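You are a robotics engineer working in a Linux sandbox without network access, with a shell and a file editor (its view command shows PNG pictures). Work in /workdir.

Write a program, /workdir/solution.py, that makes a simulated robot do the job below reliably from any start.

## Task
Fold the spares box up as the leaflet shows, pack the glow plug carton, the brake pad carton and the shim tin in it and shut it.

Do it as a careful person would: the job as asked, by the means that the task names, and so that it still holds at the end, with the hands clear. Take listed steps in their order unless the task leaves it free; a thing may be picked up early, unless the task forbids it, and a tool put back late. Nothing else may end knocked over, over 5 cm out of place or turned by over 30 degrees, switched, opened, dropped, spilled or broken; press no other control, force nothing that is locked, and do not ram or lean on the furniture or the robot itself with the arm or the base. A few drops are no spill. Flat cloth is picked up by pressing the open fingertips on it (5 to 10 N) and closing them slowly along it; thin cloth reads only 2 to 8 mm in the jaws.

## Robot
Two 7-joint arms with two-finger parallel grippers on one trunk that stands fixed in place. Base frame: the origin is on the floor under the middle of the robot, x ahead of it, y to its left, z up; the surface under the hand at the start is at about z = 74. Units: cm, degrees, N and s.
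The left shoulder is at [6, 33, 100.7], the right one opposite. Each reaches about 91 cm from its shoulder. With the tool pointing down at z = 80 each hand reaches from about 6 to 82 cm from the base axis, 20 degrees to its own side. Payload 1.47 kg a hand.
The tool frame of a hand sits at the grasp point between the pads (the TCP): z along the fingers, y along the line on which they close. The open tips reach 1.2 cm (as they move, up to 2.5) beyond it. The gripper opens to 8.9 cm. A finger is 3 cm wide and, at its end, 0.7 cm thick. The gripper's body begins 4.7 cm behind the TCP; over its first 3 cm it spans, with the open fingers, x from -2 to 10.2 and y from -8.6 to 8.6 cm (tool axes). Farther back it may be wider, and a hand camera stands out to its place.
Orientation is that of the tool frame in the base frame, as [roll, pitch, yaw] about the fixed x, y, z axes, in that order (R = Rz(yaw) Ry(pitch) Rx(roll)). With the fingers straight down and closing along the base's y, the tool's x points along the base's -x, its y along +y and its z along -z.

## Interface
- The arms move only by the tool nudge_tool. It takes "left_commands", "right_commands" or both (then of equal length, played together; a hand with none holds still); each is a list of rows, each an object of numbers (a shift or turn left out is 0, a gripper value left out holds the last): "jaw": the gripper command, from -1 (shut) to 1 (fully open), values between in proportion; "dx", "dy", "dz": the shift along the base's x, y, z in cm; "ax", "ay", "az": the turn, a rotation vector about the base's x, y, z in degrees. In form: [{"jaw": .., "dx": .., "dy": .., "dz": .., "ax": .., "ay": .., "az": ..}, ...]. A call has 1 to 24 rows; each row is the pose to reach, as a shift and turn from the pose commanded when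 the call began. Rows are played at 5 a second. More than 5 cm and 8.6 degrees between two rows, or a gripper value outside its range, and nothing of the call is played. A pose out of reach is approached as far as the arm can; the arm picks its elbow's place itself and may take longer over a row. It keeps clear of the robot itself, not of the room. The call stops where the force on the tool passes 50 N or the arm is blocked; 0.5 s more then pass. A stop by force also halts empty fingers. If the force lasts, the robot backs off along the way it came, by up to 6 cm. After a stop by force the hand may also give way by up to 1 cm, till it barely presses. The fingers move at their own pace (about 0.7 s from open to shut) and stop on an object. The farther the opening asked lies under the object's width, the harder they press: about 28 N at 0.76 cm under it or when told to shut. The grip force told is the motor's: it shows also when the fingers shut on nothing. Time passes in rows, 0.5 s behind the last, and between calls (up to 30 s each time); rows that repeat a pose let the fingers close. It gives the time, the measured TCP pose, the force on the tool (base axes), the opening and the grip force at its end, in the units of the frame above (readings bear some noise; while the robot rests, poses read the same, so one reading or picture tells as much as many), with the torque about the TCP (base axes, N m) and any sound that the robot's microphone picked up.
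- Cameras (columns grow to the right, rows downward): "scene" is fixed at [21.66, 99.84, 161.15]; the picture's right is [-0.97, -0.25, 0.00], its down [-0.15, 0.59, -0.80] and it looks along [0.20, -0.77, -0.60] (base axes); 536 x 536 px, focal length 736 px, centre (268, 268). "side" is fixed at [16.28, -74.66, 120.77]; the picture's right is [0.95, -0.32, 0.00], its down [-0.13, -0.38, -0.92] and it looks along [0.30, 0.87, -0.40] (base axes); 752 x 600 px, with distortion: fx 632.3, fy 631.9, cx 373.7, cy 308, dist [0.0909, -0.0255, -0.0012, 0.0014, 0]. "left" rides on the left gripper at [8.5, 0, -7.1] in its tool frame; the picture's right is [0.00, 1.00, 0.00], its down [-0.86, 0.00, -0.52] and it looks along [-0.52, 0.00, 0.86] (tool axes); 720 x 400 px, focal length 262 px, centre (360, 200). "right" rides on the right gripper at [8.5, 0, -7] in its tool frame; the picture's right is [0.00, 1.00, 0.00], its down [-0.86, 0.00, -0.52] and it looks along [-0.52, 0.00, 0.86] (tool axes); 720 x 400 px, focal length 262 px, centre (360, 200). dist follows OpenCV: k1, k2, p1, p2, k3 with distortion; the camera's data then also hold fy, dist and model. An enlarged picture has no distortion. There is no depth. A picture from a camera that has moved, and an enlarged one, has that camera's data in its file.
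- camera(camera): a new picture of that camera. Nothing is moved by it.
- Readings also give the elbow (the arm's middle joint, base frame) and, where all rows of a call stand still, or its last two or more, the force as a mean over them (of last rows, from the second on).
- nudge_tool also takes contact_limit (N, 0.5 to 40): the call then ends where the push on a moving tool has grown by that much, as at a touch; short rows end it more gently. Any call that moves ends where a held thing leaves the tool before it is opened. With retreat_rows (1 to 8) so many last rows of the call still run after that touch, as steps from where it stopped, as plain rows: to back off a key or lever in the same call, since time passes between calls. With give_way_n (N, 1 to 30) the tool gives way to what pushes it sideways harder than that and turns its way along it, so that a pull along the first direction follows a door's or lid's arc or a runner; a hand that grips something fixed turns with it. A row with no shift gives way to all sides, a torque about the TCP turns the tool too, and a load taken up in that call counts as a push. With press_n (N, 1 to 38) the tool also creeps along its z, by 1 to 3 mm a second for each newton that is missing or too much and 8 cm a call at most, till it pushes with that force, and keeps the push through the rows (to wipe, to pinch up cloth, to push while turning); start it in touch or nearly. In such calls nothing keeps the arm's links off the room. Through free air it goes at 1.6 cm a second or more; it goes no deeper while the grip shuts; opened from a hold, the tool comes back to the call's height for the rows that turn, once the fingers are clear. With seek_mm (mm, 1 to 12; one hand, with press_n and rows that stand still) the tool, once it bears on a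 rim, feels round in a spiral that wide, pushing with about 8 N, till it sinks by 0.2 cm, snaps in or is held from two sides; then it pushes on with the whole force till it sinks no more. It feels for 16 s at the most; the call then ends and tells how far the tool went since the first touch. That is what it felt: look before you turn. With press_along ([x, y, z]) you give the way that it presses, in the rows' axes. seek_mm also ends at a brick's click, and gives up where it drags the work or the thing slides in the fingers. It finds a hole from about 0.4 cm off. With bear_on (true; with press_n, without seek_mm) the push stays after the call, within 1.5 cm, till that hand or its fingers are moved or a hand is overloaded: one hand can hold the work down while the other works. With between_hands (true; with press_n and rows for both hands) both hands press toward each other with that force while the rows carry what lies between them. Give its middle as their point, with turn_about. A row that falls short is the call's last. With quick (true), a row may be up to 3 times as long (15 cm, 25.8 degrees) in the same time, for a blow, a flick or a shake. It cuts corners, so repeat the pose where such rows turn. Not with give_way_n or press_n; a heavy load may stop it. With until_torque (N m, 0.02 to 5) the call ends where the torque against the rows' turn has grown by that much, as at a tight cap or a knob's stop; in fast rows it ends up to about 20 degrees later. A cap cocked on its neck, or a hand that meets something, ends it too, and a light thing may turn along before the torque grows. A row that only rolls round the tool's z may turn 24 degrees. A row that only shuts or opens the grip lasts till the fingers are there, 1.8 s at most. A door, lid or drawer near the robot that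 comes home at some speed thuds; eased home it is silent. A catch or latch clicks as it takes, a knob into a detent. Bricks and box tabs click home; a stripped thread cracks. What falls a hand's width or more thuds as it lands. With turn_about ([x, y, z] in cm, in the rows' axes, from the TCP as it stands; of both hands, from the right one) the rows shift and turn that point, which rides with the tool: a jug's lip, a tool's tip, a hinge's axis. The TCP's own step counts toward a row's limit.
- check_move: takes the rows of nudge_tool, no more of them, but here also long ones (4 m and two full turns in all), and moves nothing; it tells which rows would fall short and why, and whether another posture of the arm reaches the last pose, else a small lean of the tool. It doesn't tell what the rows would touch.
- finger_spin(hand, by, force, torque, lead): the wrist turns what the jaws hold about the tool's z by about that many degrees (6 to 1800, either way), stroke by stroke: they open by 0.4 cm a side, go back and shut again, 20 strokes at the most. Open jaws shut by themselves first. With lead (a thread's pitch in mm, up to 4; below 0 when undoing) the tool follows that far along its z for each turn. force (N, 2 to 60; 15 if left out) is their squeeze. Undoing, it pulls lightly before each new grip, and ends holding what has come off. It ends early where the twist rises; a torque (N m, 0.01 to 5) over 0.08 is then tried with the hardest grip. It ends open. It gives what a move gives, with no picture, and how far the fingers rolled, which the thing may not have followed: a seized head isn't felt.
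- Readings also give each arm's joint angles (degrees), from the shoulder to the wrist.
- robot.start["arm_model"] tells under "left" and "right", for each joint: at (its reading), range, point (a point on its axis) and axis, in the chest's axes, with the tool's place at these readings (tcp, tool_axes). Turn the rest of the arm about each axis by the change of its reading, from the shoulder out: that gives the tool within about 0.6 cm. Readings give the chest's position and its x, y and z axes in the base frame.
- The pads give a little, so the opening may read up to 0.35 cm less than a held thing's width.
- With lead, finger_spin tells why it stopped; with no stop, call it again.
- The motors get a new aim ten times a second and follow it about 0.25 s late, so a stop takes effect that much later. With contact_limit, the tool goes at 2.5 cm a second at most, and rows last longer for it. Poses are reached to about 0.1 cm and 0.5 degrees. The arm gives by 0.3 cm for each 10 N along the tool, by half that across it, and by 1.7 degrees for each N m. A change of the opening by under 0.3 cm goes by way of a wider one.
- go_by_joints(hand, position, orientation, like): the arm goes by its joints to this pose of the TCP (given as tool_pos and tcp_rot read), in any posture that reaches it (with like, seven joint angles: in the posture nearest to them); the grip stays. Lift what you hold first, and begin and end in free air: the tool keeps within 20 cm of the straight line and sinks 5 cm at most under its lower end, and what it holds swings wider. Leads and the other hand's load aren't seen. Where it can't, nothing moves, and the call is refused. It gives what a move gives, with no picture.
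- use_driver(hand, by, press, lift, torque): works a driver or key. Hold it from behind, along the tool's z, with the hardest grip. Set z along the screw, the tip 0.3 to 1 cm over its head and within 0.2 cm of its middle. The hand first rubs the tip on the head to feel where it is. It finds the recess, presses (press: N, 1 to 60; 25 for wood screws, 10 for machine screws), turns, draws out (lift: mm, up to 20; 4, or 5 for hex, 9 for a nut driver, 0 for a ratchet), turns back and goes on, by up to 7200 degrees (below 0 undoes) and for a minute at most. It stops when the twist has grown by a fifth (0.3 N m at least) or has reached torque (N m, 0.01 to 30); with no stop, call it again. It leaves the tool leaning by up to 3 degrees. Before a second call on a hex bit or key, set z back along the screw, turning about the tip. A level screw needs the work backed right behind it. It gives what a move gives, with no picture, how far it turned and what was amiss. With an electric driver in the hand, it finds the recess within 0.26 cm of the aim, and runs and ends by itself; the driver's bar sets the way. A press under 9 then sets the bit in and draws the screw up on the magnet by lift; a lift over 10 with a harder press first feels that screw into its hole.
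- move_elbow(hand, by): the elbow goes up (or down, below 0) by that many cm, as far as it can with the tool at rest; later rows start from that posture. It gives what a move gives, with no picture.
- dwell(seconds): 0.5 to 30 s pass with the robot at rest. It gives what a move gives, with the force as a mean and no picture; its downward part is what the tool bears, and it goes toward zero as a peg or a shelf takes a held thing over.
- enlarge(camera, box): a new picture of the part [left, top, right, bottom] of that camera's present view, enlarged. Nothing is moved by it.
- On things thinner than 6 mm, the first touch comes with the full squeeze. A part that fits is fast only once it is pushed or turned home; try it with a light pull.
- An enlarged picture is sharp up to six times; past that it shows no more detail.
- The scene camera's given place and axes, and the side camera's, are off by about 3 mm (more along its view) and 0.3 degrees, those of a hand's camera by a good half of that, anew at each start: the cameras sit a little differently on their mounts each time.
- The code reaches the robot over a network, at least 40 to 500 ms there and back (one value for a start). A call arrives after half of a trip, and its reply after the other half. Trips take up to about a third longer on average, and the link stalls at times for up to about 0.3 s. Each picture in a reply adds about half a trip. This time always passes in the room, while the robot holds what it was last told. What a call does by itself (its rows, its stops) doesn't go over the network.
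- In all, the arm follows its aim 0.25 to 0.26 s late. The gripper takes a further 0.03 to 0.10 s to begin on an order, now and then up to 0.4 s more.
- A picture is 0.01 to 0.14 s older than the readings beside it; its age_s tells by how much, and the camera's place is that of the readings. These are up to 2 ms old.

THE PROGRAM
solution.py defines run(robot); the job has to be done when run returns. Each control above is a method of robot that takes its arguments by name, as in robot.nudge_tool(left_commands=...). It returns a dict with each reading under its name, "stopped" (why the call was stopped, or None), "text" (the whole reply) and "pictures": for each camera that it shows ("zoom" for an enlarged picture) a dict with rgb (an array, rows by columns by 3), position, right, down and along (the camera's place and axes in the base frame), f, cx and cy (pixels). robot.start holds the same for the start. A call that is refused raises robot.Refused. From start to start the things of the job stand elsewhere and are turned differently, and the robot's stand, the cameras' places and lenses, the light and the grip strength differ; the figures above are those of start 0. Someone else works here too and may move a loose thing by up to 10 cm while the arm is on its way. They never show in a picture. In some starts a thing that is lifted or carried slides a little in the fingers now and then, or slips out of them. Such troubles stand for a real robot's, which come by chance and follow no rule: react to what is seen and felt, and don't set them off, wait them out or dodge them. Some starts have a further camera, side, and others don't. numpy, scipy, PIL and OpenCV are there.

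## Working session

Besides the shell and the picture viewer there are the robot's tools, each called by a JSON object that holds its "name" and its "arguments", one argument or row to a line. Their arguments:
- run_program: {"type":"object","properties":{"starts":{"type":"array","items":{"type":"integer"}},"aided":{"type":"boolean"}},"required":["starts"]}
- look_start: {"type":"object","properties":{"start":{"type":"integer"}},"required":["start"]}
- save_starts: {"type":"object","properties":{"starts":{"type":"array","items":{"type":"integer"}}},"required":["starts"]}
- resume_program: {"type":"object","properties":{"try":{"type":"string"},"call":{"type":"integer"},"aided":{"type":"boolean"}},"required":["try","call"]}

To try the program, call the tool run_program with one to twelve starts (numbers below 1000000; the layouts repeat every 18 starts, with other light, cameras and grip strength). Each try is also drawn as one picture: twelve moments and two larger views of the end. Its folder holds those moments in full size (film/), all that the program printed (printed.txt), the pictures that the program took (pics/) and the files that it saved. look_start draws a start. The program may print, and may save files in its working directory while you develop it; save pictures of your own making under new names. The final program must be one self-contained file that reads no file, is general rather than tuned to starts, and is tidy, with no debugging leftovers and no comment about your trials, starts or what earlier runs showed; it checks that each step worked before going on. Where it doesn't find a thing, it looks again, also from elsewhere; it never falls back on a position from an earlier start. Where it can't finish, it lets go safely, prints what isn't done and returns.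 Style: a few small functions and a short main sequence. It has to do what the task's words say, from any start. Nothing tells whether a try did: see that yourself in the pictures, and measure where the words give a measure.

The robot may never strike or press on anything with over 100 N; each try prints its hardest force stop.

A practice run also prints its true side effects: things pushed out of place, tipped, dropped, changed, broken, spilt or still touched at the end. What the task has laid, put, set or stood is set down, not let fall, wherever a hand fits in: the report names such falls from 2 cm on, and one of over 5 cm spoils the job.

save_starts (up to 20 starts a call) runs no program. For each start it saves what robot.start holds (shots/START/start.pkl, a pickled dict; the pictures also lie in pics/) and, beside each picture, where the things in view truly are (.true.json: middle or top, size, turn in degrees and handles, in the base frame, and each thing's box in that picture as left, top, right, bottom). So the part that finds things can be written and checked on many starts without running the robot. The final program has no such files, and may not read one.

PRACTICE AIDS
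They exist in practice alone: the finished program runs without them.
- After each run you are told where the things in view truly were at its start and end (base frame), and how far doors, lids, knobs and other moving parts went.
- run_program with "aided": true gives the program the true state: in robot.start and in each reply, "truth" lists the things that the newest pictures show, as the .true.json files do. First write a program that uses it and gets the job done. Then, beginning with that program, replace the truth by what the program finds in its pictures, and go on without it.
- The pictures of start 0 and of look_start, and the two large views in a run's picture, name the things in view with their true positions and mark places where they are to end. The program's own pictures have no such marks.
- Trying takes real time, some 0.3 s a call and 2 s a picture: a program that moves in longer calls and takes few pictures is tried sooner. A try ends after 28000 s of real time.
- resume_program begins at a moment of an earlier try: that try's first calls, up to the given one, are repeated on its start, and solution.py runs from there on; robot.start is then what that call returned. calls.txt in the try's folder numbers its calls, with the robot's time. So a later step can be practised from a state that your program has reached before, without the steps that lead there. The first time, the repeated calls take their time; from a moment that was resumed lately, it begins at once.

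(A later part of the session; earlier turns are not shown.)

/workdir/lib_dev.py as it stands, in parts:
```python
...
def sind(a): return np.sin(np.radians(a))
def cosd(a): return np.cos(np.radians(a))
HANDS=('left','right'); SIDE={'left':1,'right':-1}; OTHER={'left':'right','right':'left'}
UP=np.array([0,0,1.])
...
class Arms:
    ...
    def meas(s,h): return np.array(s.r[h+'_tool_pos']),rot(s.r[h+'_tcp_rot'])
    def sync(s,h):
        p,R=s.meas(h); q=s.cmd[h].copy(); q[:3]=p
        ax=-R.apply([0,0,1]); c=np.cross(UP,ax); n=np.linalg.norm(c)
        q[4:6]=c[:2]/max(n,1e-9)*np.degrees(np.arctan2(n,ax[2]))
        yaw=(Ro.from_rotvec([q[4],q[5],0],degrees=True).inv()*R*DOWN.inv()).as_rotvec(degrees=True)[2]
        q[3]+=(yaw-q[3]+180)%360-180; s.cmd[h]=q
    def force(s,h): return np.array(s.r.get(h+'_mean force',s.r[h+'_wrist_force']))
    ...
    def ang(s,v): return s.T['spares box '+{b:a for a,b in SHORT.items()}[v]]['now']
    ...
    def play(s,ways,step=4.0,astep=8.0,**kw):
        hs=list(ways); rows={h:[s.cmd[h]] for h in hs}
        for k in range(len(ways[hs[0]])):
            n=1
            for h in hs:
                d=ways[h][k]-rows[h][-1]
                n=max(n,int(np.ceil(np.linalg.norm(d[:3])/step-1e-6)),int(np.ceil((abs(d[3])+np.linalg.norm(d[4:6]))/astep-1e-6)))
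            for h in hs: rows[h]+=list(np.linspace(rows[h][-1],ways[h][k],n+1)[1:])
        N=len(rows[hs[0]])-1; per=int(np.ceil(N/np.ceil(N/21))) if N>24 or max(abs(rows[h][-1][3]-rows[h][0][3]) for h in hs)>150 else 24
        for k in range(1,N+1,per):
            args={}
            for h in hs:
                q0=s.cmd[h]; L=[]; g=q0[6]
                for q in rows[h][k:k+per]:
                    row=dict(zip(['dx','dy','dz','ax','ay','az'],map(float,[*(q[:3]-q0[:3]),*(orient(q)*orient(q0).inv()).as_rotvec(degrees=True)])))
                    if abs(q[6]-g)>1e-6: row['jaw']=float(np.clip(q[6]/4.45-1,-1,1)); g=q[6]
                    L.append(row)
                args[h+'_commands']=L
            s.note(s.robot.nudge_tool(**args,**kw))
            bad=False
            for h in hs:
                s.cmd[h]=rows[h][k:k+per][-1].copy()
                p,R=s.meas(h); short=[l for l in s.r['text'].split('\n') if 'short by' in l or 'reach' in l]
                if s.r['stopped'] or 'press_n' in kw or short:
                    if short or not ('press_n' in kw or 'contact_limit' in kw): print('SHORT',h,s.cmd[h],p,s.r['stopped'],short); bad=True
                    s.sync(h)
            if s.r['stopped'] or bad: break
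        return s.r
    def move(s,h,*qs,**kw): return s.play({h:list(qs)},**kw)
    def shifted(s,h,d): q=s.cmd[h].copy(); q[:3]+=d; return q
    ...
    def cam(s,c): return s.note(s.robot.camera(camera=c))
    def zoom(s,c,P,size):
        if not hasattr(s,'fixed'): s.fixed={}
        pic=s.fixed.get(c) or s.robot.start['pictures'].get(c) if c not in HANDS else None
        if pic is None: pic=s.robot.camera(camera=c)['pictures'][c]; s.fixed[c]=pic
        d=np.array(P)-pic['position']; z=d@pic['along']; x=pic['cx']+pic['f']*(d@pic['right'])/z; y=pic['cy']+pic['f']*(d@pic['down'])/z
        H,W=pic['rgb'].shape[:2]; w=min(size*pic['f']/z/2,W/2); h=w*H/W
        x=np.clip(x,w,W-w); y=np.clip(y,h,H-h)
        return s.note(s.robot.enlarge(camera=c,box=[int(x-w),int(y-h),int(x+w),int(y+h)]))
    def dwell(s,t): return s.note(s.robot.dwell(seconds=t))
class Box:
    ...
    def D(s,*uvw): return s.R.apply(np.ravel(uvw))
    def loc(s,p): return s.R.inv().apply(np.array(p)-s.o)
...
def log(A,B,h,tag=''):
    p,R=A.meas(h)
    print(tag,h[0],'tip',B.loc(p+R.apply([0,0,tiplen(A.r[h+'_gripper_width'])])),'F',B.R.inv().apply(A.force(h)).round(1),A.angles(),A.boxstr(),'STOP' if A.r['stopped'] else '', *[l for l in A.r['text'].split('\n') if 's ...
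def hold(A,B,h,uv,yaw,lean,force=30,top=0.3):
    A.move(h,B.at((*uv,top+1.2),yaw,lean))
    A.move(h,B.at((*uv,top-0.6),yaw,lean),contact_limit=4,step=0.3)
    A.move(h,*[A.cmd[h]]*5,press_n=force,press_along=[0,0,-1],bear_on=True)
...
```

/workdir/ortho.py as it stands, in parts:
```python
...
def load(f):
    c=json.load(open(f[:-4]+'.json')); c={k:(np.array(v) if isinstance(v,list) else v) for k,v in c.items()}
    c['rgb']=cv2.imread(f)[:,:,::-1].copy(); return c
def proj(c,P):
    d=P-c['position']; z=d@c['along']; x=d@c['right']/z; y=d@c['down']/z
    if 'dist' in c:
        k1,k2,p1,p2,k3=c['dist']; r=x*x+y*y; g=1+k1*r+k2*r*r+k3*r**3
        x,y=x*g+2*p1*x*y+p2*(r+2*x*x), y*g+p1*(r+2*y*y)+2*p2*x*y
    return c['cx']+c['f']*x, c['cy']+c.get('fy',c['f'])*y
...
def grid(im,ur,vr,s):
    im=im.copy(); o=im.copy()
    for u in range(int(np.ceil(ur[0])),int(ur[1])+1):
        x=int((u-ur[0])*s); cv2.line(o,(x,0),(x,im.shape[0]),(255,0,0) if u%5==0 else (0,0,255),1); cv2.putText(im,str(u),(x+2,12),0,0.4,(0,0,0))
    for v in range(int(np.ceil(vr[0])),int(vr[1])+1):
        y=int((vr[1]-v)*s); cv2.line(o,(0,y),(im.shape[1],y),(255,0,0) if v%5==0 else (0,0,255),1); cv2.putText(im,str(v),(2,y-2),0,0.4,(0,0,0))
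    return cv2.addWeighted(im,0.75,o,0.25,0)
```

{"name": "run_program", "arguments": {
  "starts": [0],
  "aided": true
}}

```text
start 0: the program ran to its end; ended at 69 s after 40 calls; force stops 1, the hardest at 50 N; side effects: none; picture: runs/010_start0/film.png
truly, at the start (base frame, cm): spares box middle [42.0, -3.0, 74.1], turned -86.0 degrees; glow plug carton middle [30.9, 18.3, 74.9], turned -6.0 degrees; spares box inside top [42.2, -3.0, 74.3], turned -86.0 degrees; brake pad carton middle [39.6, 17.0, 74.9], turned -138.0 degrees; shim tin middle [38.9, -19.8, 74.9], turned -121.0 degrees; spares box right side middle [42.7, -12.8, 74.1], turned to 0.0 degrees (shut 90.0, open 0.0); spares box right back ear middle [52.0, -12.1, 74.1], turned to 0.0 degrees (shut 90.0, open 0.0); spares box right front ear middle [33.2, -13.4, 74.1], turned to -0.0 degrees (shut 90.0, open 0.0); spares box back wall middle [51.3, -2.4, 74.1], turned to -0.0 degrees (shut 90.0, open 0.0); spares box front wall middle [32.7, -3.7, 74.1], turned to -0.0 degrees (shut 90.0, open 0.0); spares box wall top middle [30.3, -3.8, 74.1], turned to -0.0 degrees (shut 90.0, open 0.0); spares box right lid wing middle [61.0, -10.5, 74.1], turned to 0.0 degrees (shut 90.0, open 0.0); spares box inner wall middle [27.8, -4.0, 74.1], turned to 0.0 degrees (shut 90.0, open 0.0); spares box lid middle [60.1, -1.8, 74.1], turned to 0.0 degrees (shut 90.0, open 0.0); spares box left side middle [41.4, 6.8, 74.1], turned to 0.0 degrees (shut 90.0, open 0.0); spares box left back ear middle [50.6, 7.4, 74.1], turned to 0.0 degrees (shut 90.0, open 0.0)
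truly, at the end (base frame, cm): spares box middle [42.7, -5.0, 74.1], turned -87.0 degrees; glow plug carton middle [30.9, 18.3, 74.9], turned -6.0 degrees; spares box inside top [42.9, -5.0, 74.3], turned -87.0 degrees; brake pad carton middle [39.6, 17.0, 74.9], turned -138.0 degrees; shim tin middle [38.9, -19.8, 74.9], turned -121.0 degrees; spares box right side middle [43.1, -12.8, 76.3], turned to 85.8 degrees (shut 90.0, open 0.0); spares box back wall middle [52.0, -4.5, 74.2], turned to 0.0 degrees (shut 90.0, open 0.0); spares box right back ear middle [52.1, -13.4, 76.2], turned to -28.3 degrees (shut 90.0, open 0.0); spares box left side middle [42.2, 4.8, 74.2], turned to 1.1 degrees (shut 90.0, open 0.0); spares box front wall middle [33.4, -5.5, 74.2], turned to 0.6 degrees (shut 90.0, open 0.0); spares box right front ear middle [34.0, -14.5, 76.2], turned to -26.9 degrees (shut 90.0, open 0.0); spares box left back ear middle [51.4, 5.3, 74.2], turned to 0.1 degrees (shut 90.0, open 0.0); spares box wall top middle [30.9, -5.6, 74.2], turned to -0.0 degrees (shut 90.0, open 0.0); spares box left front ear middle [32.7, 4.3, 74.2], turned to 0.7 degrees (shut 90.0, open 0.0); spares box inner wall middle [28.5, -5.7, 74.2], turned to -0.0 degrees (shut 90.0, open 0.0); spares box lid middle [60.8, -4.0, 74.2], turned to -0.0 degrees (shut 90.0, open 0.0)
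truly, parts that move: spares box right side turns from 90 (shut) to 0 (open) degrees: 0 at the start, 0 to 152.6 on the way, 85.8 at the end; spares box right back ear turns from 90 (shut) to 0 (open) degrees: 0 at the start, -48.4 to 0.1 on the way, -28.3 at the end; spares box right front ear turns from 90 (shut) to 0 (open) degrees: -0 at the start, -48.4 to -0 on the way, -26.9 at the end; spares box back wall turns from 90 (shut) to 0 (open) degrees: -0 at the start, -0 to 1.4 on the way, 0 at the end; spares box front wall turns from 90 (shut) to 0 (open) degrees: -0 at the start, -0 to 0.8 on the way, 0.6 at the end; spares box wall top turns from 90 (shut) to 0 (open) degrees: -0 at the start, -0 to -0 on the way, -0 at the end; spares box right lid wing turns from 90 (shut) to 0 (open) degrees: 0 at the start, 0 to 0 on the way, 0 at the end; spares box inner wall turns from 90 (shut) to 0 (open) degrees: 0 at the start, 0 to 0 on the way, -0 at the end
t0 STOP
edge r tip [  1.93 -13.29   0.02] F [-0.8 -0.4 -0.2]  box [42.2, -3.1, 74.1] -86.0 t0 STOP
lift r tip [  2.   -12.22   1.48] F [  1.3 -16.9   1.4] RS=21 box [42.2, -3.1, 74.1] -86.0 t0 
lift r tip [  2.05 -10.82   3.33] F [ -3.7 -13.1   9.6] RS=52 box [42.2, -3.1, 74.1] -86.0 t0 
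rel r tip [  2.   -12.46   0.28] F [-0.8 -2.   0.7] RS=12 box [42.2, -3.1, 74.1] -86.0 t0 
120 r tip [ 1.94 -6.07  2.79] F [ 0.7 -4.4  0.2] RS=127 box [42.3, -3.0, 74.1] -86.0 t0 
135 r tip [ 1.93 -5.44  2.25] F [-4.5 -6.5  6.5] RS=140 RF=-11 RB=-11 box [42.3, -3.0, 74.1] -86.0 t0 
back r tip [ 1.96 -8.93  3.25] F [-5.  -1.6  9.7] RS=85 box [42.4, -3.0, 74.1] -86.0 t0 
145 r tip [ 1.95 -5.27  2.04] F [ -3.2 -10.5   8.7] RS=144 RF=-21 RB=-21 box [42.4, -3.0, 74.1] -86.0 t0 
back r tip [ 2.03 -9.09  2.51] F [-1.  -0.6 -0.3] RS=84 RF=-8 RB=-8 box [42.4, -3.0, 74.1] -86.0 t0 
155 r tip [ 1.92 -5.08  1.62] F [ -6.4 -14.6  15. ] RS=153 RF=-48 RB=-48 box [42.4, -3.0, 74.1] -86.0 t0 
back r tip [ 1.91 -9.    3.2 ] F [-3.3 -0.7  8.7] RS=85 RF=-28 RB=-28 box [42.4, -3.0, 74.1] -86.0 t0 
done r tip [ 1.73 -9.07 10.61] F [ 0.1  0.4 -0.8] RS=85 RF=-28 RB=-28 box [42.2, -2.9, 74.1] -86.0 t0 
SHORT right [  44.47   -6.65   77.5  -176.     34.91    2.44    0.  ] [44.44 -5.93 77.87] stopped in row 2 (right hand): the force on the tool passed its limit at 50 N (the readings are from after the stop); the commanded pose is now the measured one []
hold r tip [ 2.34 -2.06  1.65] F [-7.5 -4.8 23.6] RS=80 RF=-28 RB=-28 box [42.5, -2.7, 74.1] -86.0 t0 
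table l tip [ 2.06 13.04 -0.01] F [-0.7 -0.4  1.1] RS=80 RF=-28 RB=-28 box [42.5, -2.7, 74.1] -86.0 t0 STOP
edge l tip [ 2.04 12.94 -0.  ] F [0.4 0.4 0.1] RS=79 RF=-28 RB=-28 box [42.5, -2.7, 74.1] -86.0 t0 STOP
lift l tip [ 2.05 12.13  1.26] F [-0.7 15.1  0.4] LS=2 RS=90 RF=-27 RB=-28 BW=1 box [42.7, -3.2, 74.6] -85.0 t3 
lift l tip [2.1  7.98 1.62] F [-0.4  0.1 -0.4] LS=1 RS=135 RF=-27 RB=-28 box [42.7, -5.0, 74.1] -87.0 t0 
rel l tip [ 2.03 13.23  0.39] F [-0.2 -0.7 -0.3] LS=1 RS=135 RF=-27 RB=-28 box [42.8, -5.0, 74.1] -87.0 t0 
120 l tip [2.05 6.79 2.98] F [ 0.  -0.8 -0.7] LS=1 RS=135 RF=-27 RB=-28 box [42.8, -5.0, 74.1] -87.0 t0 
150 l tip [1.93 5.49 1.87] F [ 0.2 -0.   0.2] LS=1 RS=135 RF=-27 RB=-28 box [42.8, -5.0, 74.1] -87.0 t0 
back l tip [ 2.   10.25  2.9 ] F [0.3 0.1 0.1] LS=1 RS=136 RF=-27 RB=-28 box [42.8, -5.0, 74.1] -87.0 t0 
done l tip [ 2.24 10.18 11.08] F [ 0.5 -0.2 -0.5] LS=1 RS=86 RF=-27 RB=-28 box [42.7, -5.0, 74.1] -87.0 t0
```

```bash
cd /workdir
cat lib_dev.py > solution.py; cat >> solution.py <<'E'
def run(robot):
    A=Arms(robot)
    A.move('right',np.array([35,-8,112,-60,0,0,8.9]),np.array([55,-40,112,-60,0,0,8.9]))
    P=np.array([32,-12,98.]); az=np.degrees(np.arctan2(P[1]+74.66,P[0]-16.28))
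    for yaw in (az,az+90):
      for g in ((0,3.5,8.9) if yaw==az else (0,)):
        A.move('left',np.array([*P,yaw,0,0,g])); A.dwell(0.5)
        A.zoom('side',P+[0,0,9],34); print(A.r['left_tool_pos'],A.r['left_tcp_rot'])
E
```

```text
(no output)
```

{"name": "run_program", "arguments": {
  "starts": [0]
}}

```text
start 0: the program ran to its end; ended at 18 s after 13 calls; force stops 0; side effects: none; picture: runs/011_start0/film.png
truly, at the start (base frame, cm): spares box middle [42.0, -3.0, 74.1], turned -86.0 degrees; glow plug carton middle [30.9, 18.3, 74.9], turned -6.0 degrees; spares box inside top [42.2, -3.0, 74.3], turned -86.0 degrees; brake pad carton middle [39.6, 17.0, 74.9], turned -138.0 degrees; shim tin middle [38.9, -19.8, 74.9], turned -121.0 degrees; spares box right side middle [42.7, -12.8, 74.1], turned to 0.0 degrees (shut 90.0, open 0.0); spares box right back ear middle [52.0, -12.1, 74.1], turned to 0.0 degrees (shut 90.0, open 0.0); spares box right front ear middle [33.2, -13.4, 74.1], turned to -0.0 degrees (shut 90.0, open 0.0); spares box back wall middle [51.3, -2.4, 74.1], turned to -0.0 degrees (shut 90.0, open 0.0); spares box front wall middle [32.7, -3.7, 74.1], turned to -0.0 degrees (shut 90.0, open 0.0); spares box wall top middle [30.3, -3.8, 74.1], turned to -0.0 degrees (shut 90.0, open 0.0); spares box right lid wing middle [61.0, -10.5, 74.1], turned to 0.0 degrees (shut 90.0, open 0.0); spares box inner wall middle [27.8, -4.0, 74.1], turned to 0.0 degrees (shut 90.0, open 0.0); spares box lid middle [60.1, -1.8, 74.1], turned to 0.0 degrees (shut 90.0, open 0.0); spares box left side middle [41.4, 6.8, 74.1], turned to 0.0 degrees (shut 90.0, open 0.0); spares box left back ear middle [50.6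, 7.4, 74.1], turned to 0.0 degrees (shut 90.0, open 0.0)
truly, at the end (base frame, cm): spares box middle [42.0, -3.0, 74.1], turned -86.0 degrees; glow plug carton middle [30.9, 18.3, 74.9], turned -6.0 degrees; spares box inside top [42.2, -3.0, 74.3], turned -86.0 degrees; brake pad carton middle [39.6, 17.0, 74.9], turned -138.0 degrees; shim tin middle [38.9, -19.8, 74.9], turned -121.0 degrees; spares box right front ear middle [33.2, -13.4, 74.1], turned to -0.0 degrees (shut 90.0, open 0.0); spares box wall top middle [30.3, -3.8, 74.1], turned to -0.0 degrees (shut 90.0, open 0.0); spares box front wall middle [32.7, -3.7, 74.1], turned to -0.0 degrees (shut 90.0, open 0.0); spares box inner wall middle [27.8, -4.0, 74.1], turned to 0.0 degrees (shut 90.0, open 0.0); spares box right side middle [42.7, -12.8, 74.1], turned to 0.0 degrees (shut 90.0, open 0.0); spares box left front ear middle [31.9, 6.1, 74.1], turned to -0.0 degrees (shut 90.0, open 0.0); spares box right back ear middle [52.0, -12.1, 74.1], turned to 0.0 degrees (shut 90.0, open 0.0); spares box left side middle [41.4, 6.8, 74.1], turned to 0.0 degrees (shut 90.0, open 0.0); spares box back wall middle [51.3, -2.4, 74.1], turned to -0.0 degrees (shut 90.0, open 0.0); spares box left back ear middle [50.6, 7.4, 74.1], turned to 0.0 degrees (shut 90.0, open 0.0); spares box right lid wing middle [61.0, -10.5, 74.1], turned to 0.0 degrees (shut 90.0, open 0.0)
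truly, parts that move: spares box right side turns from 90 (shut) to 0 (open) degrees: 0 at the start, 0 to 0 on the way, 0 at the end; spares box right back ear turns from 90 (shut) to 0 (open) degrees: 0 at the start, 0 to 0 on the way, 0 at the end; spares box right front ear turns from 90 (shut) to 0 (open) degrees: -0 at the start, -0 to -0 on the way, -0 at the end; spares box back wall turns from 90 (shut) to 0 (open) degrees: -0 at the start, -0 to -0 on the way, -0 at the end; spares box front wall turns from 90 (shut) to 0 (open) degrees: -0 at the start, -0 to -0 on the way, -0 at the end; spares box wall top turns from 90 (shut) to 0 (open) degrees: -0 at the start, -0 to -0 on the way, -0 at the end; spares box right lid wing turns from 90 (shut) to 0 (open) degrees: 0 at the start, 0 to 0 on the way, 0 at the end; spares box inner wall turns from 90 (shut) to 0 (open) degrees: 0 at the start, 0 to 0 on the way, 0 at the end
[32.0, -11.77, 97.89] [-179.8, 0.1, -104.1]
[32.0, -11.77, 97.89] [-179.8, 0.1, -104.1]
[32.0, -11.77, 97.9] [-179.8, 0.1, -104.1]
[32.02, -11.97, 97.83] [180.0, 0.1, -14.2]
```

```bash
cd /workdir; python3 - <<'E'
from ortho import *
import glob
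from scipy.spatial.transform import Rotation as Ro
ims=[]
for k,f in enumerate(sorted(glob.glob('runs/011_start0/pics/*zoom.png'))):
    c=load(f); R=Ro.from_euler('xyz',[180,0,-104.1 if k<3 else -14.2],degrees=True); p=np.array([32,-11.77,97.89] if k<3 else [32.02,-11.97,97.83])
    s=20; ur=(-9,9) if k<3 else (-8,12); vr=(-3,21)
    U,V=np.meshgrid(np.arange(ur[0],ur[1],1/s),np.arange(vr[1],vr[0],-1/s))
    P=p+U[...,None]*R.apply([0,1,0] if k<3 else [1,0,0])+V[...,None]*np.array([0,0,1])
    x,y=proj(c,P); im=cv2.remap(c['rgb'],(x-.5).astype('f4'),(y-.5).astype('f4'),cv2.INTER_CUBIC)
    im=(255*(im/255)**0.6).astype('u1')
    ims.append(grid(im,ur,vr,s))
cv2.imwrite('tmp/a.png',np.hstack(ims)[:,:,::-1])
E
```

```text
(no output)
```

View /workdir/tmp/a.png

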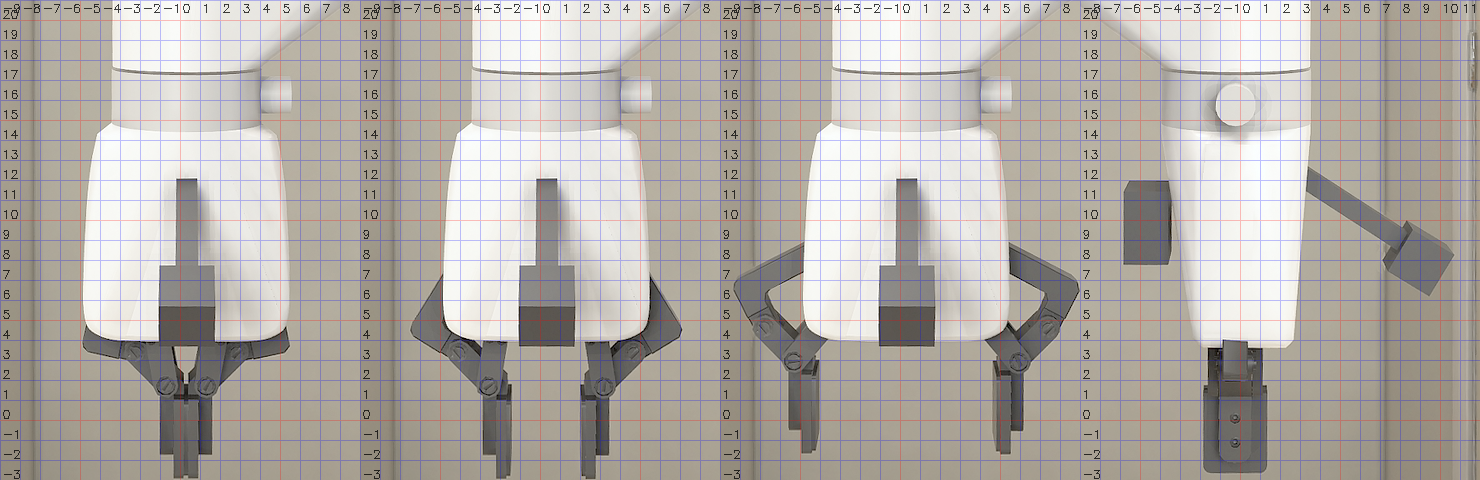

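```bash
cd /workdir
python3 - <<'E'
s=open('lib_dev.py').read()
s=s[:s.index('def hold(')]
s=s.replace("""        hs=list(ways); rows=""","""        hs=list(ways); rows=""")
s=s.replace("""                if s.r['stopped'] or 'press_n' in kw or short:
                    if short or not ('press_n' in kw or 'contact_limit' in kw): print('SHORT',h,s.cmd[h],p,s.r['stopped'],short); bad=True
                    s.sync(h)
""","""                if s.r['stopped'] or 'press_n' in kw or short:
                    if short or not ('press_n' in kw or 'contact_limit' in kw): print('SHORT',h,s.cmd[h],p,s.r['stopped'],short); bad=True
                    s.sync(h); s.dirty[h]=True
                elif s.dirty[h] and k+per>N and np.linalg.norm(s.force(h))<2.5: s.sync(h); s.dirty[h]=False
""").replace("s.T={}\n","s.T={}; s.dirty={h:True for h in HANDS}\n",1)
s+='''
def holdpose(B,h,uvw): return B.at(uvw,SIDE[h]*90,(0,SIDE[h]*31))
def hold(A,B,h,uv,force=30,top=0.3):
    A.move(h,holdpose(B,h,(*uv,top+2.0)))
    A.move(h,holdpose(B,h,(*uv,top)),contact_limit=4,step=0.4)
    A.move(h,*[A.cmd[h]]*5,press_n=force,press_along=[0,0,-1],bear_on=True)
def lift_edge(A,B,h,hinge,out,L,yaw,amax=48,push=17,lean=0):
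    c=np.array([*hinge,0.15]); n=np.array([*out,0.]); off=-0.65*n
    at=lambda r,w:B.at(c+n*r+UP*(w-0.15),yaw,n[:2]*lean,0,off)
    A.move(h,at(L+0.6,0.8))
    A.move(h,at(L+0.6,-0.3),contact_limit=2,step=0.2)
    A.move(h,*[A.cmd[h]]*7,press_n=push,press_along=list(B.D(-n))); log(A,B,h,'edge')
    for a0,a1 in ((0,amax/2),(amax/2,amax)):
        e=lambda a:n*cosd(a)+UP*sind(a)
        A.move(h,*[A.shifted(h,B.D(L*(e(a)-e(a0)))) for a in np.linspace(a0,a1,7)[1:]],press_n=push,press_along=list(B.D(-e((a0+a1)/2)))); log(A,B,h,'lift')
    A.move(h,A.shifted(h,B.D(n*0.7+UP*0.4)),A.shifted(h,B.D(n*(L*(1-cosd(amax))+1.5)+UP*0.4))); log(A,B,h,'rel')
def overfold(A,B,h,hinge,out,L,yaw,amax,r=None):
    c=np.array([*hinge,0.15]); n=np.array([*out,0.]); r=r or L-0.8
    def at(x,w,lean): return B.at(c+n*x+UP*(w-0.15),yaw,n[:2]*lean,0,-0.65*n)
    def arc(a): return at(r*cosd(a)+0.15*sind(a),0.15+r*sind(a)-0.15*cosd(a),np.interp(a,[20,60],[10,15]))
    A.move(h,at(L+0.8,0.5,10),at(L-0.3,0.5,10),*[arc(a) for a in np.linspace(20,amax,12)],arc(amax),arc(amax)); log(A,B,h,'max')
    A.move(h,*[at(r*cosd(a)+0.4,r*sind(a)+0.4,15) for a in np.arange(amax-10,80,-15)],at(2.2,r+0.3,15),at(2.5,7,15)); log(A,B,h,'back')
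FINGER=np.array([(x*a,y*b) for x,y in ((1.55,0.65),(0.8,1.3)) for a in (1,-1) for b in (1,-1)])
def fold_ear(A,B,h,end,amax,yaw):
    s=SIDE[h]; c=np.array([6.8*end,7.6*s]); F=FINGER@np.array([[cosd(yaw),sind(yaw)],[-sind(yaw),cosd(yaw)]])
    def at(a,w=1.6,r=3.3,gap=0):
        e=np.array([end*cosd(a),-s*sind(a)]); n=np.array([end*sind(a),s*cosd(a)])
        k=np.exp(-(F@n)*4); p=k@F/k.sum()
        mid=c+e*(r-p@e)+n*(0.15+gap+(F@n).max())
        return B.at((*mid,w),yaw)
    A.move(h,at(0,7,gap=1.5),at(0,gap=1.5),*[at(a) for a in np.linspace(0,amax,14)],at(amax),at(amax)); log(A,B,h,'ear')
    A.move(h,*[at(a) for a in np.linspace(amax,65,6)],at(65,7)); log(A,B,h,'back')
'''
open('lib_dev.py','w').write(s)
E
cat lib_dev.py > solution.py; cat >> solution.py <<'E'
def run(robot):
    A=Arms(robot); B=Box(A)
    A.play({h:[B.at((0,SIDE[h]*16,18),SIDE[h]*135)] for h in HANDS})
    for h in ('right','left'):
        s=SIDE[h]; o=OTHER[h]; B=Box(A)
        A.play({h:[B.at((2,s*13.3,8),s*180)],o:[holdpose(B,o,(0,-s*2.5,8))]})
        hold(A,B,o,(0,-s*2.5)); log(A,B,o,'hold')
        lift_edge(A,B,h,(2,s*7.6),(0,s),4.25,s*180)
        overfold(A,B,h,(2,s*7.6),(0,s),4.25,s*180,130)
        A.cam(o)
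        if h=='right': A.move(o,A.shifted(o,UP*8))
    for h in ('left','right'):
        s=SIDE[h]; o=OTHER[h]; B=Box(A)
        if h=='right':
            A.move(o,B.at((8,-s*12,9),-s*180));  A.move(h,A.shifted(h,UP*8))
            A.play({h:[B.at((-9,s*11,8),s*225)],o:[holdpose(B,o,(0,-s*2.5,8))]})
            hold(A,B,o,(0,-s*2.5),20); log(A,B,o,'hold')
        fold_ear(A,B,h,-1,135,s*225)
        A.move(h,B.at((-9,s*11,8),s*225),B.at((9,s*11,8),s*180))
        fold_ear(A,B,h,1,135,s*180)
        A.move(h,B.at((9,s*11,8),s*180))
        A.cam(o)
    A.move(h,B.at((9,s*25,14),s*180))
    A.zoom('side',B.P(0,0,2),36)
E
```

```text
(no output)
```

{"name": "run_program", "arguments": {
  "starts": [0],
  "aided": true
}}

```text
start 0: the program ran to its end; ended at 102 s after 50 calls; force stops 1, the hardest at 53 N; side effects: spares box is still touched; picture: runs/012_start0/film.png
truly, at the start (base frame, cm): spares box middle [42.0, -3.0, 74.1], turned -86.0 degrees; glow plug carton middle [30.9, 18.3, 74.9], turned -6.0 degrees; spares box inside top [42.2, -3.0, 74.3], turned -86.0 degrees; brake pad carton middle [39.6, 17.0, 74.9], turned -138.0 degrees; shim tin middle [38.9, -19.8, 74.9], turned -121.0 degrees; spares box right side middle [42.7, -12.8, 74.1], turned to 0.0 degrees (shut 90.0, open 0.0); spares box right back ear middle [52.0, -12.1, 74.1], turned to 0.0 degrees (shut 90.0, open 0.0); spares box right front ear middle [33.2, -13.4, 74.1], turned to -0.0 degrees (shut 90.0, open 0.0); spares box back wall middle [51.3, -2.4, 74.1], turned to -0.0 degrees (shut 90.0, open 0.0); spares box front wall middle [32.7, -3.7, 74.1], turned to -0.0 degrees (shut 90.0, open 0.0); spares box wall top middle [30.3, -3.8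, 74.1], turned to -0.0 degrees (shut 90.0, open 0.0); spares box right lid wing middle [61.0, -10.5, 74.1], turned to 0.0 degrees (shut 90.0, open 0.0); spares box inner wall middle [27.8, -4.0, 74.1], turned to 0.0 degrees (shut 90.0, open 0.0); spares box lid middle [60.1, -1.8, 74.1], turned to 0.0 degrees (shut 90.0, open 0.0); spares box left side middle [41.4, 6.8, 74.1], turned to 0.0 degrees (shut 90.0, open 0.0); spares box left back ear middle [50.6, 7.4, 74.1], turned to 0.0 degrees (shut 90.0, open 0.0)
truly, at the end (base frame, cm): spares box middle [40.8, -11.0, 74.1], turned -91.0 degrees; glow plug carton middle [30.9, 18.3, 74.9], turned -6.0 degrees; spares box inside top [40.9, -11.0, 74.3], turned -91.0 degrees; brake pad carton middle [39.6, 17.0, 74.9], turned -138.0 degrees; shim tin middle [38.2, -24.9, 74.9], turned -112.0 degrees; spares box left side middle [41.0, -1.9, 75.8], turned to 47.8 degrees (shut 90.0, open 0.0); spares box back wall middle [50.1, -11.2, 74.1], turned to 0.1 degrees (shut 90.0, open 0.0); spares box front wall middle [31.4, -10.8, 74.2], turned to 0.0 degrees (shut 90.0, open 0.0); spares box left back ear middle [50.2, -2.1, 75.7], turned to -1.3 degrees (shut 90.0, open 0.0); spares box left front ear middle [31.4, -1.7, 75.7], turned to -1.1 degrees (shut 90.0, open 0.0); spares box wall top middle [29.0, -10.8, 74.2], turned to 0.0 degrees (shut 90.0, open 0.0); spares box right side middle [40.6, -20.8, 74.2], turned to 0.2 degrees (shut 90.0, open 0.0); spares box inner wall middle [26.5, -10.7, 74.2], turned to 0.0 degrees (shut 90.0, open 0.0); spares box right back ear middle [49.8, -21.0, 74.2], turned to 0.4 degrees (shut 90.0, open 0.0); spares box right front ear middle [31.0, -20.6, 74.2], turned to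 0.0 degrees (shut 90.0, open 0.0); spares box lid middle [58.9, -11.4, 74.2], turned to -0.1 degrees (shut 90.0, open 0.0)
truly, parts that move: spares box right side turns from 90 (shut) to 0 (open) degrees: 0 at the start, 0 to 0.2 on the way, 0.2 at the end; spares box right back ear turns from 90 (shut) to 0 (open) degrees: 0 at the start, 0 to 0.5 on the way, 0.4 at the end; spares box right front ear turns from 90 (shut) to 0 (open) degrees: -0 at the start, -0 to -0 on the way, 0 at the end; spares box back wall turns from 90 (shut) to 0 (open) degrees: -0 at the start, -0 to 0.1 on the way, 0.1 at the end; spares box front wall turns from 90 (shut) to 0 (open) degrees: -0 at the start, -0 to 0.3 on the way, 0 at the end; spares box wall top turns from 90 (shut) to 0 (open) degrees: -0 at the start, -0 to -0 on the way, 0 at the end; spares box right lid wing turns from 90 (shut) to 0 (open) degrees: 0 at the start, 0 to 0 on the way, 0 at the end; spares box inner wall turns from 90 (shut) to 0 (open) degrees: 0 at the start, 0 to 0 on the way, 0 at the end
hold l tip [0.02 2.44 1.01] F [-7.6  5.7 24.5]  box [42.2, -3.1, 74.1] -86.0 t0 
edge r tip [  1.85 -12.52   0.01] F [ -0.2 -12.8   3.8]  box [42.2, -3.1, 74.1] -86.0 t0 
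lift r tip [  1.78 -10.22   1.54] F [-0.  -0.3  0. ]  box [42.2, -3.1, 74.1] -86.0 t0 
lift r tip [ 1.8  -6.26  0.83] F [-1.  -1.   0.6]  box [42.2, -3.1, 74.1] -86.0 t0 
rel r tip [ 1.72 -9.14  1.17] F [-0.  -0.1  0.6]  box [42.2, -3.1, 74.1] -86.0 t0 
max r tip [ 2.08 -6.13  2.72] F [ 0.1 -0.2  0.2]  box [42.3, -3.1, 74.1] -86.0 t0 
back r tip [  2.21 -10.58   6.92] F [ 0.5 -0.4 -0.5]  box [42.3, -3.1, 74.1] -86.0 t0 
hold r tip [ 0.3  -2.53  1.  ] F [-8.5 -4.2 25.2]  box [42.3, -3.0, 74.1] -86.0 t0 
edge l tip [ 2.07 12.44  0.02] F [-2.  12.2  5.3]  box [42.4, -3.1, 74.1] -86.0 t0 
lift l tip [ 2.18 12.05  1.35] F [ 1.5 16.5  0.8] LS=19 box [42.5, -3.2, 74.1] -86.0 t0 
lift l tip [ 2.23 10.54  3.33] F [-1.4 13.   8.9] LS=53 box [42.5, -3.2, 74.1] -86.0 t0 
rel l tip [ 2.15 12.57  3.47] F [-0.6  0.   0. ] LS=22 box [42.5, -3.2, 74.1] -86.0 t0 
max l tip [1.92 6.4  2.7 ] F [-1.3  2.6  2.7] LS=122 box [42.5, -3.2, 74.1] -86.0 t0 
back l tip [ 2.02 10.95  6.94] F [-0.5  0.2  0.8] LS=62 box [42.6, -3.2, 74.1] -86.0 t0 
SHORT left [ 31.9    4.18  78.04 229.     0.     0.     0.  ] [32.01  7.02 79.64] stopped in row 12 (left hand): the force on the tool passed its limit at 53 N (the readings are from after the stop); the commanded pose is now the measured one []
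ear l tip [-9.89 10.95  3.2 ] F [-0.7  3.7  3.3] LS=51 LF=-2 box [43.0, -3.3, 74.1] -84.0 t0 STOP
back l tip [-9.85  5.01  7.17] F [-0.3 -0.4  0. ] LS=48 LF=-2 box [44.0, -4.1, 74.1] -81.0 t0 
ear l tip [6.18 4.24 1.56] F [3.9 2.  2.7] LS=32 LF=-1 LB=-3 box [40.6, -10.7, 74.1] -88.0 t0 
back l tip [9.89 5.29 6.64] F [-0.1 -0.5 -0.5] LS=48 LF=-1 LB=-1 box [40.6, -10.8, 74.1] -91.0 t0 
hold l tip [0.11 2.3  1.01] F [-4.9  4.9 17. ] LS=48 LF=-1 LB=-1 box [40.7, -10.9, 74.1] -91.0 t0 
ear r tip [-5.64 -4.04  1.43] F [ 0.3 -0.3 -0.5] LS=48 LF=-1 LB=-1 box [40.7, -10.9, 74.1] -91.0 t0 
back r tip [-9.66 -4.81  6.9 ] F [-0.1  1.2 -0.3] LS=48 LF=-1 LB=-1 box [40.7, -11.0, 74.1] -91.0 t0 
ear r tip [ 5.73 -3.98  1.65] F [-0.  -0.3  0.1] LS=48 LF=-1 LB=-1 box [40.8, -11.0, 74.1] -91.0 t0 
back r tip [ 9.94 -5.04  6.92] F [ 0.8  0.  -0.1] LS=48 LF=-1 LB=-1 box [40.8, -11.0, 74.1] -91.0 t0
```

```bash
cd /workdir; cat lib_dev.py > solution.py; cat >> solution.py <<'E'
def run(robot):
    A=Arms(robot); B=Box(A)
    A.play({h:[B.at((0,SIDE[h]*16,18),SIDE[h]*135)] for h in HANDS})
    h='right'; s=-1; o='left'
    A.play({h:[B.at((2,s*13.3,8),s*180)],o:[holdpose(B,o,(2,-s*2.5,8))]})
    hold(A,B,o,(2,-s*2.5)); log(A,B,o,'hold')
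    n=np.array([0,s,0.]); L=4.25
    for gap,lean,push,dz in [(0,0,17,0),(0,0,17,0.06),(0,6,17,0),(0,-6,17,0),(0,6,17,0.06),(6,4,17,0),(6,4,17,0.06),(6,4,17,0.12),(6,4,12,0),(6,10,12,0),(8.9,2.5,12,0),(8.9,2.5,17,0.15)]:
        B=Box(A); c=np.array([2,s*7.6,0.15])
        off=-0.65*n if gap==0 else gap/2*n
        at=lambda r,w:B.at(c+n*r+UP*(w-0.15),s*180,n[:2]*lean,gap,off)
        A.move(h,at(L+0.9,1.5)); A.move(h,at(L+0.5,0.6))
        A.move(h,at(L+0.5,-0.3),contact_limit=2,step=0.15)
        z0=A.meas(h)[0][2]
        A.move(h,A.shifted(h,UP*dz),A.shifted(h,UP*dz))
        A.move(h,*[A.cmd[h]]*10,press_n=push,press_along=list(B.D(-n)))
        out=f'gap {gap} lean {lean} push {push} dz {dz}: z {A.meas(h)[0][2]-z0:.2f} F {B.R.inv().apply(A.force(h)).round(1)} v {B.loc(A.meas(h)[0])[1]:.2f}'
        for k in (0.55,0.6):
            A.move(h,*[A.shifted(h,UP*k*i/3) for i in (1,2,3)],press_n=push,press_along=list(B.D(-n)))
            a=A.ang('RS'); out+=f' | z {A.meas(h)[0][2]-z0:.2f} edge {4.25*sind(a):.2f}'
            if a<2: break
        print(out)
        A.move(h,A.shifted(h,B.D(n)*0.5+UP*0.5),at(L+1.2,2.5))
E
```

```text
(no output)
```

{"name": "run_program", "arguments": {
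  "starts": [0],
  "aided": true
}}

```text
start 0: the program ran to its end; ended at 140 s after 101 calls; force stops 0; side effects: spares box is still touched; picture: runs/013_start0/film.png
truly, at the start (base frame, cm): spares box middle [42.0, -3.0, 74.1], turned -86.0 degrees; glow plug carton middle [30.9, 18.3, 74.9], turned -6.0 degrees; spares box inside top [42.2, -3.0, 74.3], turned -86.0 degrees; brake pad carton middle [39.6, 17.0, 74.9], turned -138.0 degrees; shim tin middle [38.9, -19.8, 74.9], turned -121.0 degrees; spares box right side middle [42.7, -12.8, 74.1], turned to 0.0 degrees (shut 90.0, open 0.0); spares box right back ear middle [52.0, -12.1, 74.1], turned to 0.0 degrees (shut 90.0, open 0.0); spares box right front ear middle [33.2, -13.4, 74.1], turned to -0.0 degrees (shut 90.0, open 0.0); spares box back wall middle [51.3, -2.4, 74.1], turned to -0.0 degrees (shut 90.0, open 0.0); spares box front wall middle [32.7, -3.7, 74.1], turned to -0.0 degrees (shut 90.0, open 0.0); spares box wall top middle [30.3, -3.8, 74.1], turned to -0.0 degrees (shut 90.0, open 0.0); spares box right lid wing middle [61.0, -10.5, 74.1], turned to 0.0 degrees (shut 90.0, open 0.0); spares box inner wall middle [27.8, -4.0, 74.1], turned to 0.0 degrees (shut 90.0, open 0.0); spares box lid middle [60.1, -1.8, 74.1], turned to 0.0 degrees (shut 90.0, open 0.0); spares box left side middle [41.4, 6.8, 74.1], turned to 0.0 degrees (shut 90.0, open 0.0); spares box left back ear middle [50.6, 7.4, 74.1], turned to 0.0 degrees (shut 90.0, open 0.0)
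truly, at the end (base frame, cm): spares box middle [42.6, -2.9, 74.1], turned -86.0 degrees; glow plug carton middle [30.9, 18.3, 74.9], turned -6.0 degrees; spares box inside top [42.8, -2.9, 74.3], turned -86.0 degrees; brake pad carton middle [39.6, 17.0, 74.9], turned -138.0 degrees; shim tin middle [38.9, -19.8, 74.9], turned -121.0 degrees; spares box right side middle [43.3, -12.7, 74.5], turned to 9.2 degrees (shut 90.0, open 0.0); spares box left side middle [42.0, 6.9, 74.2], turned to 0.2 degrees (shut 90.0, open 0.0); spares box right back ear middle [52.5, -12.0, 74.5], turned to 0.1 degrees (shut 90.0, open 0.0); spares box back wall middle [51.9, -2.3, 74.1], turned to 0.2 degrees (shut 90.0, open 0.0); spares box left back ear middle [51.2, 7.5, 74.2], turned to 0.2 degrees (shut 90.0, open 0.0); spares box right front ear middle [33.7, -13.3, 74.5], turned to -0.0 degrees (shut 90.0, open 0.0); spares box front wall middle [33.3, -3.5, 74.2], turned to 0.0 degrees (shut 90.0, open 0.0); spares box left front ear middle [32.4, 6.2, 74.2], turned to 0.0 degrees (shut 90.0, open 0.0); spares box wall top middle [30.8, -3.7, 74.2], turned to -0.0 degrees (shut 90.0, open 0.0); spares box inner wall middle [28.4, -3.9, 74.2], turned to -0.0 degrees (shut 90.0, open 0.0); spares box right lid wing middle [61.6, -10.5, 74.2], turned to -0.0 degrees (shut 90.0, open 0.0)
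truly, parts that move: spares box right side turns from 90 (shut) to 0 (open) degrees: 0 at the start, 0 to 24.7 on the way, 9.2 at the end; spares box right back ear turns from 90 (shut) to 0 (open) degrees: 0 at the start, 0 to 0.1 on the way, 0.1 at the end; spares box right front ear turns from 90 (shut) to 0 (open) degrees: -0 at the start, -0 to -0 on the way, -0 at the end; spares box back wall turns from 90 (shut) to 0 (open) degrees: -0 at the start, -0 to 0.2 on the way, 0.2 at the end; spares box front wall turns from 90 (shut) to 0 (open) degrees: -0 at the start, -0 to -0 on the way, 0 at the end; spares box wall top turns from 90 (shut) to 0 (open) degrees: -0 at the start, -0 to -0 on the way, -0 at the end; spares box right lid wing turns from 90 (shut) to 0 (open) degrees: 0 at the start, 0 to 0 on the way, -0 at the end; spares box inner wall turns from 90 (shut) to 0 (open) degrees: 0 at the start, 0 to 0 on the way, -0 at the end
hold l tip [2.03 2.48 1.  ] F [-7.7  5.8 24.2]  box [42.2, -3.1, 74.1] -86.0 t0 
gap 0 lean 0 push 17 dz 0: z 0.01 F [ -0.3 -13.4   3.3] v -12.35 | z 0.30 edge 0.30 | z 0.94 edge 0.95
gap 0 lean 0 push 17 dz 0.06: z 0.00 F [ -1.9 -14.2   5.3] v -12.44 | z 0.22 edge 0.32 | z 0.91 edge 1.04
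gap 0 lean 6 push 17 dz 0: z 0.00 F [ -1.1 -13.4   3.9] v -12.65 | z 0.40 edge 0.55 | z 0.96 edge 1.11
gap 0 lean -6 push 17 dz 0: z 0.00 F [ -0.2 -13.8   4.5] v -12.27 | z 0.32 edge 0.47 | z 0.89 edge 1.05
gap 0 lean 6 push 17 dz 0.06: z -0.02 F [ -1.3 -13.5   3.3] v -12.60 | z 0.38 edge 0.53 | z 1.00 edge 1.14
gap 6 lean 4 push 17 dz 0: z -0.13 F [ -0.3 -13.4   3. ] v -8.79 | z 0.30 edge 0.61 | z 0.90 edge 1.20
gap 6 lean 4 push 17 dz 0.06: z -0.12 F [ -0.8 -13.7   2.5] v -8.81 | z 0.39 edge 0.98 | z 1.06 edge 1.64
gap 6 lean 4 push 17 dz 0.12: z -0.09 F [ -0.1 -13.4   1.6] v -8.81 | z 0.49 edge 1.11 | z 1.07 edge 1.66
gap 6 lean 4 push 12 dz 0: z -0.09 F [-1.1 -9.3  2.6] v -8.83 | z 0.34 edge 1.04 | z 0.99 edge 1.69
gap 6 lean 10 push 12 dz 0: z -0.08 F [-0.  -8.2  2.8] v -9.00 | z 0.39 edge 1.11 | z 0.93 edge 1.66
gap 8.9 lean 2.5 push 12 dz 0: z -0.06 F [-1.6 -9.9  3.2] v -7.44 | z 0.35 edge 1.06 | z 1.01 edge 1.71
gap 8.9 lean 2.5 push 17 dz 0.15: z -0.03 F [ -0.4 -14.1   2.2] v -7.44 | z 0.47 edge 1.16 | z 1.10 edge 1.78
```

```bash
cd /workdir; head -12 runs/012_start0/calls.txt | tr '\n' ';'; cat lib_dev.py > solution.py; cat >> solution.py <<'E'
def run(robot):
    A=Arms(robot); B=Box(A); h='right'; s=-1; n=np.array([0,s,0.]); L=4.25
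    log(A,B,h,'start'); print(A.r['right_tcp_rot'],A.r['right_gripper_width'],A.r['right_torque'])
    A.move(h,*[A.cmd[h]]*7,press_n=17,press_along=list(B.D(-n))); log(A,B,h,'edge'); print(A.r['right_tcp_rot'],A.r['right_gripper_width'],A.r['right_torque'],A.r['right_wrist_force'])
    A.zoom('side',B.P(2,-12,0.5),6)
    for i in range(6):
        A.move(h,A.shifted(h,UP*0.1),A.shifted(h,UP*0.2),press_n=17,press_along=list(B.D(-n))); log(A,B,h,'up')
        if i>2 and A.ang('RS')<2: return
    e=lambda a:n*cosd(a)+UP*sind(a); a0=A.ang('RS')
    A.move(h,*[A.shifted(h,B.D(L*(e(a)-e(a0)))) for a in np.linspace(a0,48,9)[1:]],press_n=17,press_along=list(B.D(-e(30)))); log(A,B,h,'lift')
    A.move(h,A.shifted(h,B.D(n*0.7+UP*0.4)),A.shifted(h,B.D(n*3+UP*0.4))); log(A,B,h,'rel')
    c=np.array([2,-7.6,0.15]); r=3.45
    def at(x,w,lean): return B.at(c+n*x+UP*(w-0.15),-180,n[:2]*lean,0,-0.65*n)
    def arc(a): return at(r*cosd(a)+0.15*sind(a),0.15+r*sind(a)-0.15*cosd(a),np.interp(a,[20,60],[10,15]))
    A.move(h,at(L+0.8,0.5,10),at(L-0.3,0.5,10),*[arc(a) for a in np.linspace(20,80,7)])
    for amax,t in ((130,0),(130,0),(130,3),(130,10),(138,0),(138,3),(138,10)):
        A.move(h,*[arc(a) for a in np.linspace(80,amax,7)],arc(amax),arc(amax)); log(A,B,h,f'max {t}')
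        if t: A.dwell(t)
        A.move(h,*[at(r*cosd(a)+0.4,r*sind(a)+0.4,15) for a in np.arange(amax-10,80,-15)],at(2.4,r-0.3,15)); a=A.ang('RS'); A.dwell(3); print('  rest',a,A.ang('RS'))
E
```

```text
1 4.2 s nudge_tool;2 6.8 s nudge_tool;3 7.8 s nudge_tool;4 9.3 s nudge_tool;5 10.9 s nudge_tool;6 11.9 s nudge_tool;7 13.8 s nudge_tool;8 15.8 s nudge_tool;9 17.6 s nudge_tool;10 19.4 s nudge_tool;11 20.6 s nudge_tool;12 24.6 s nudge_tool;
```

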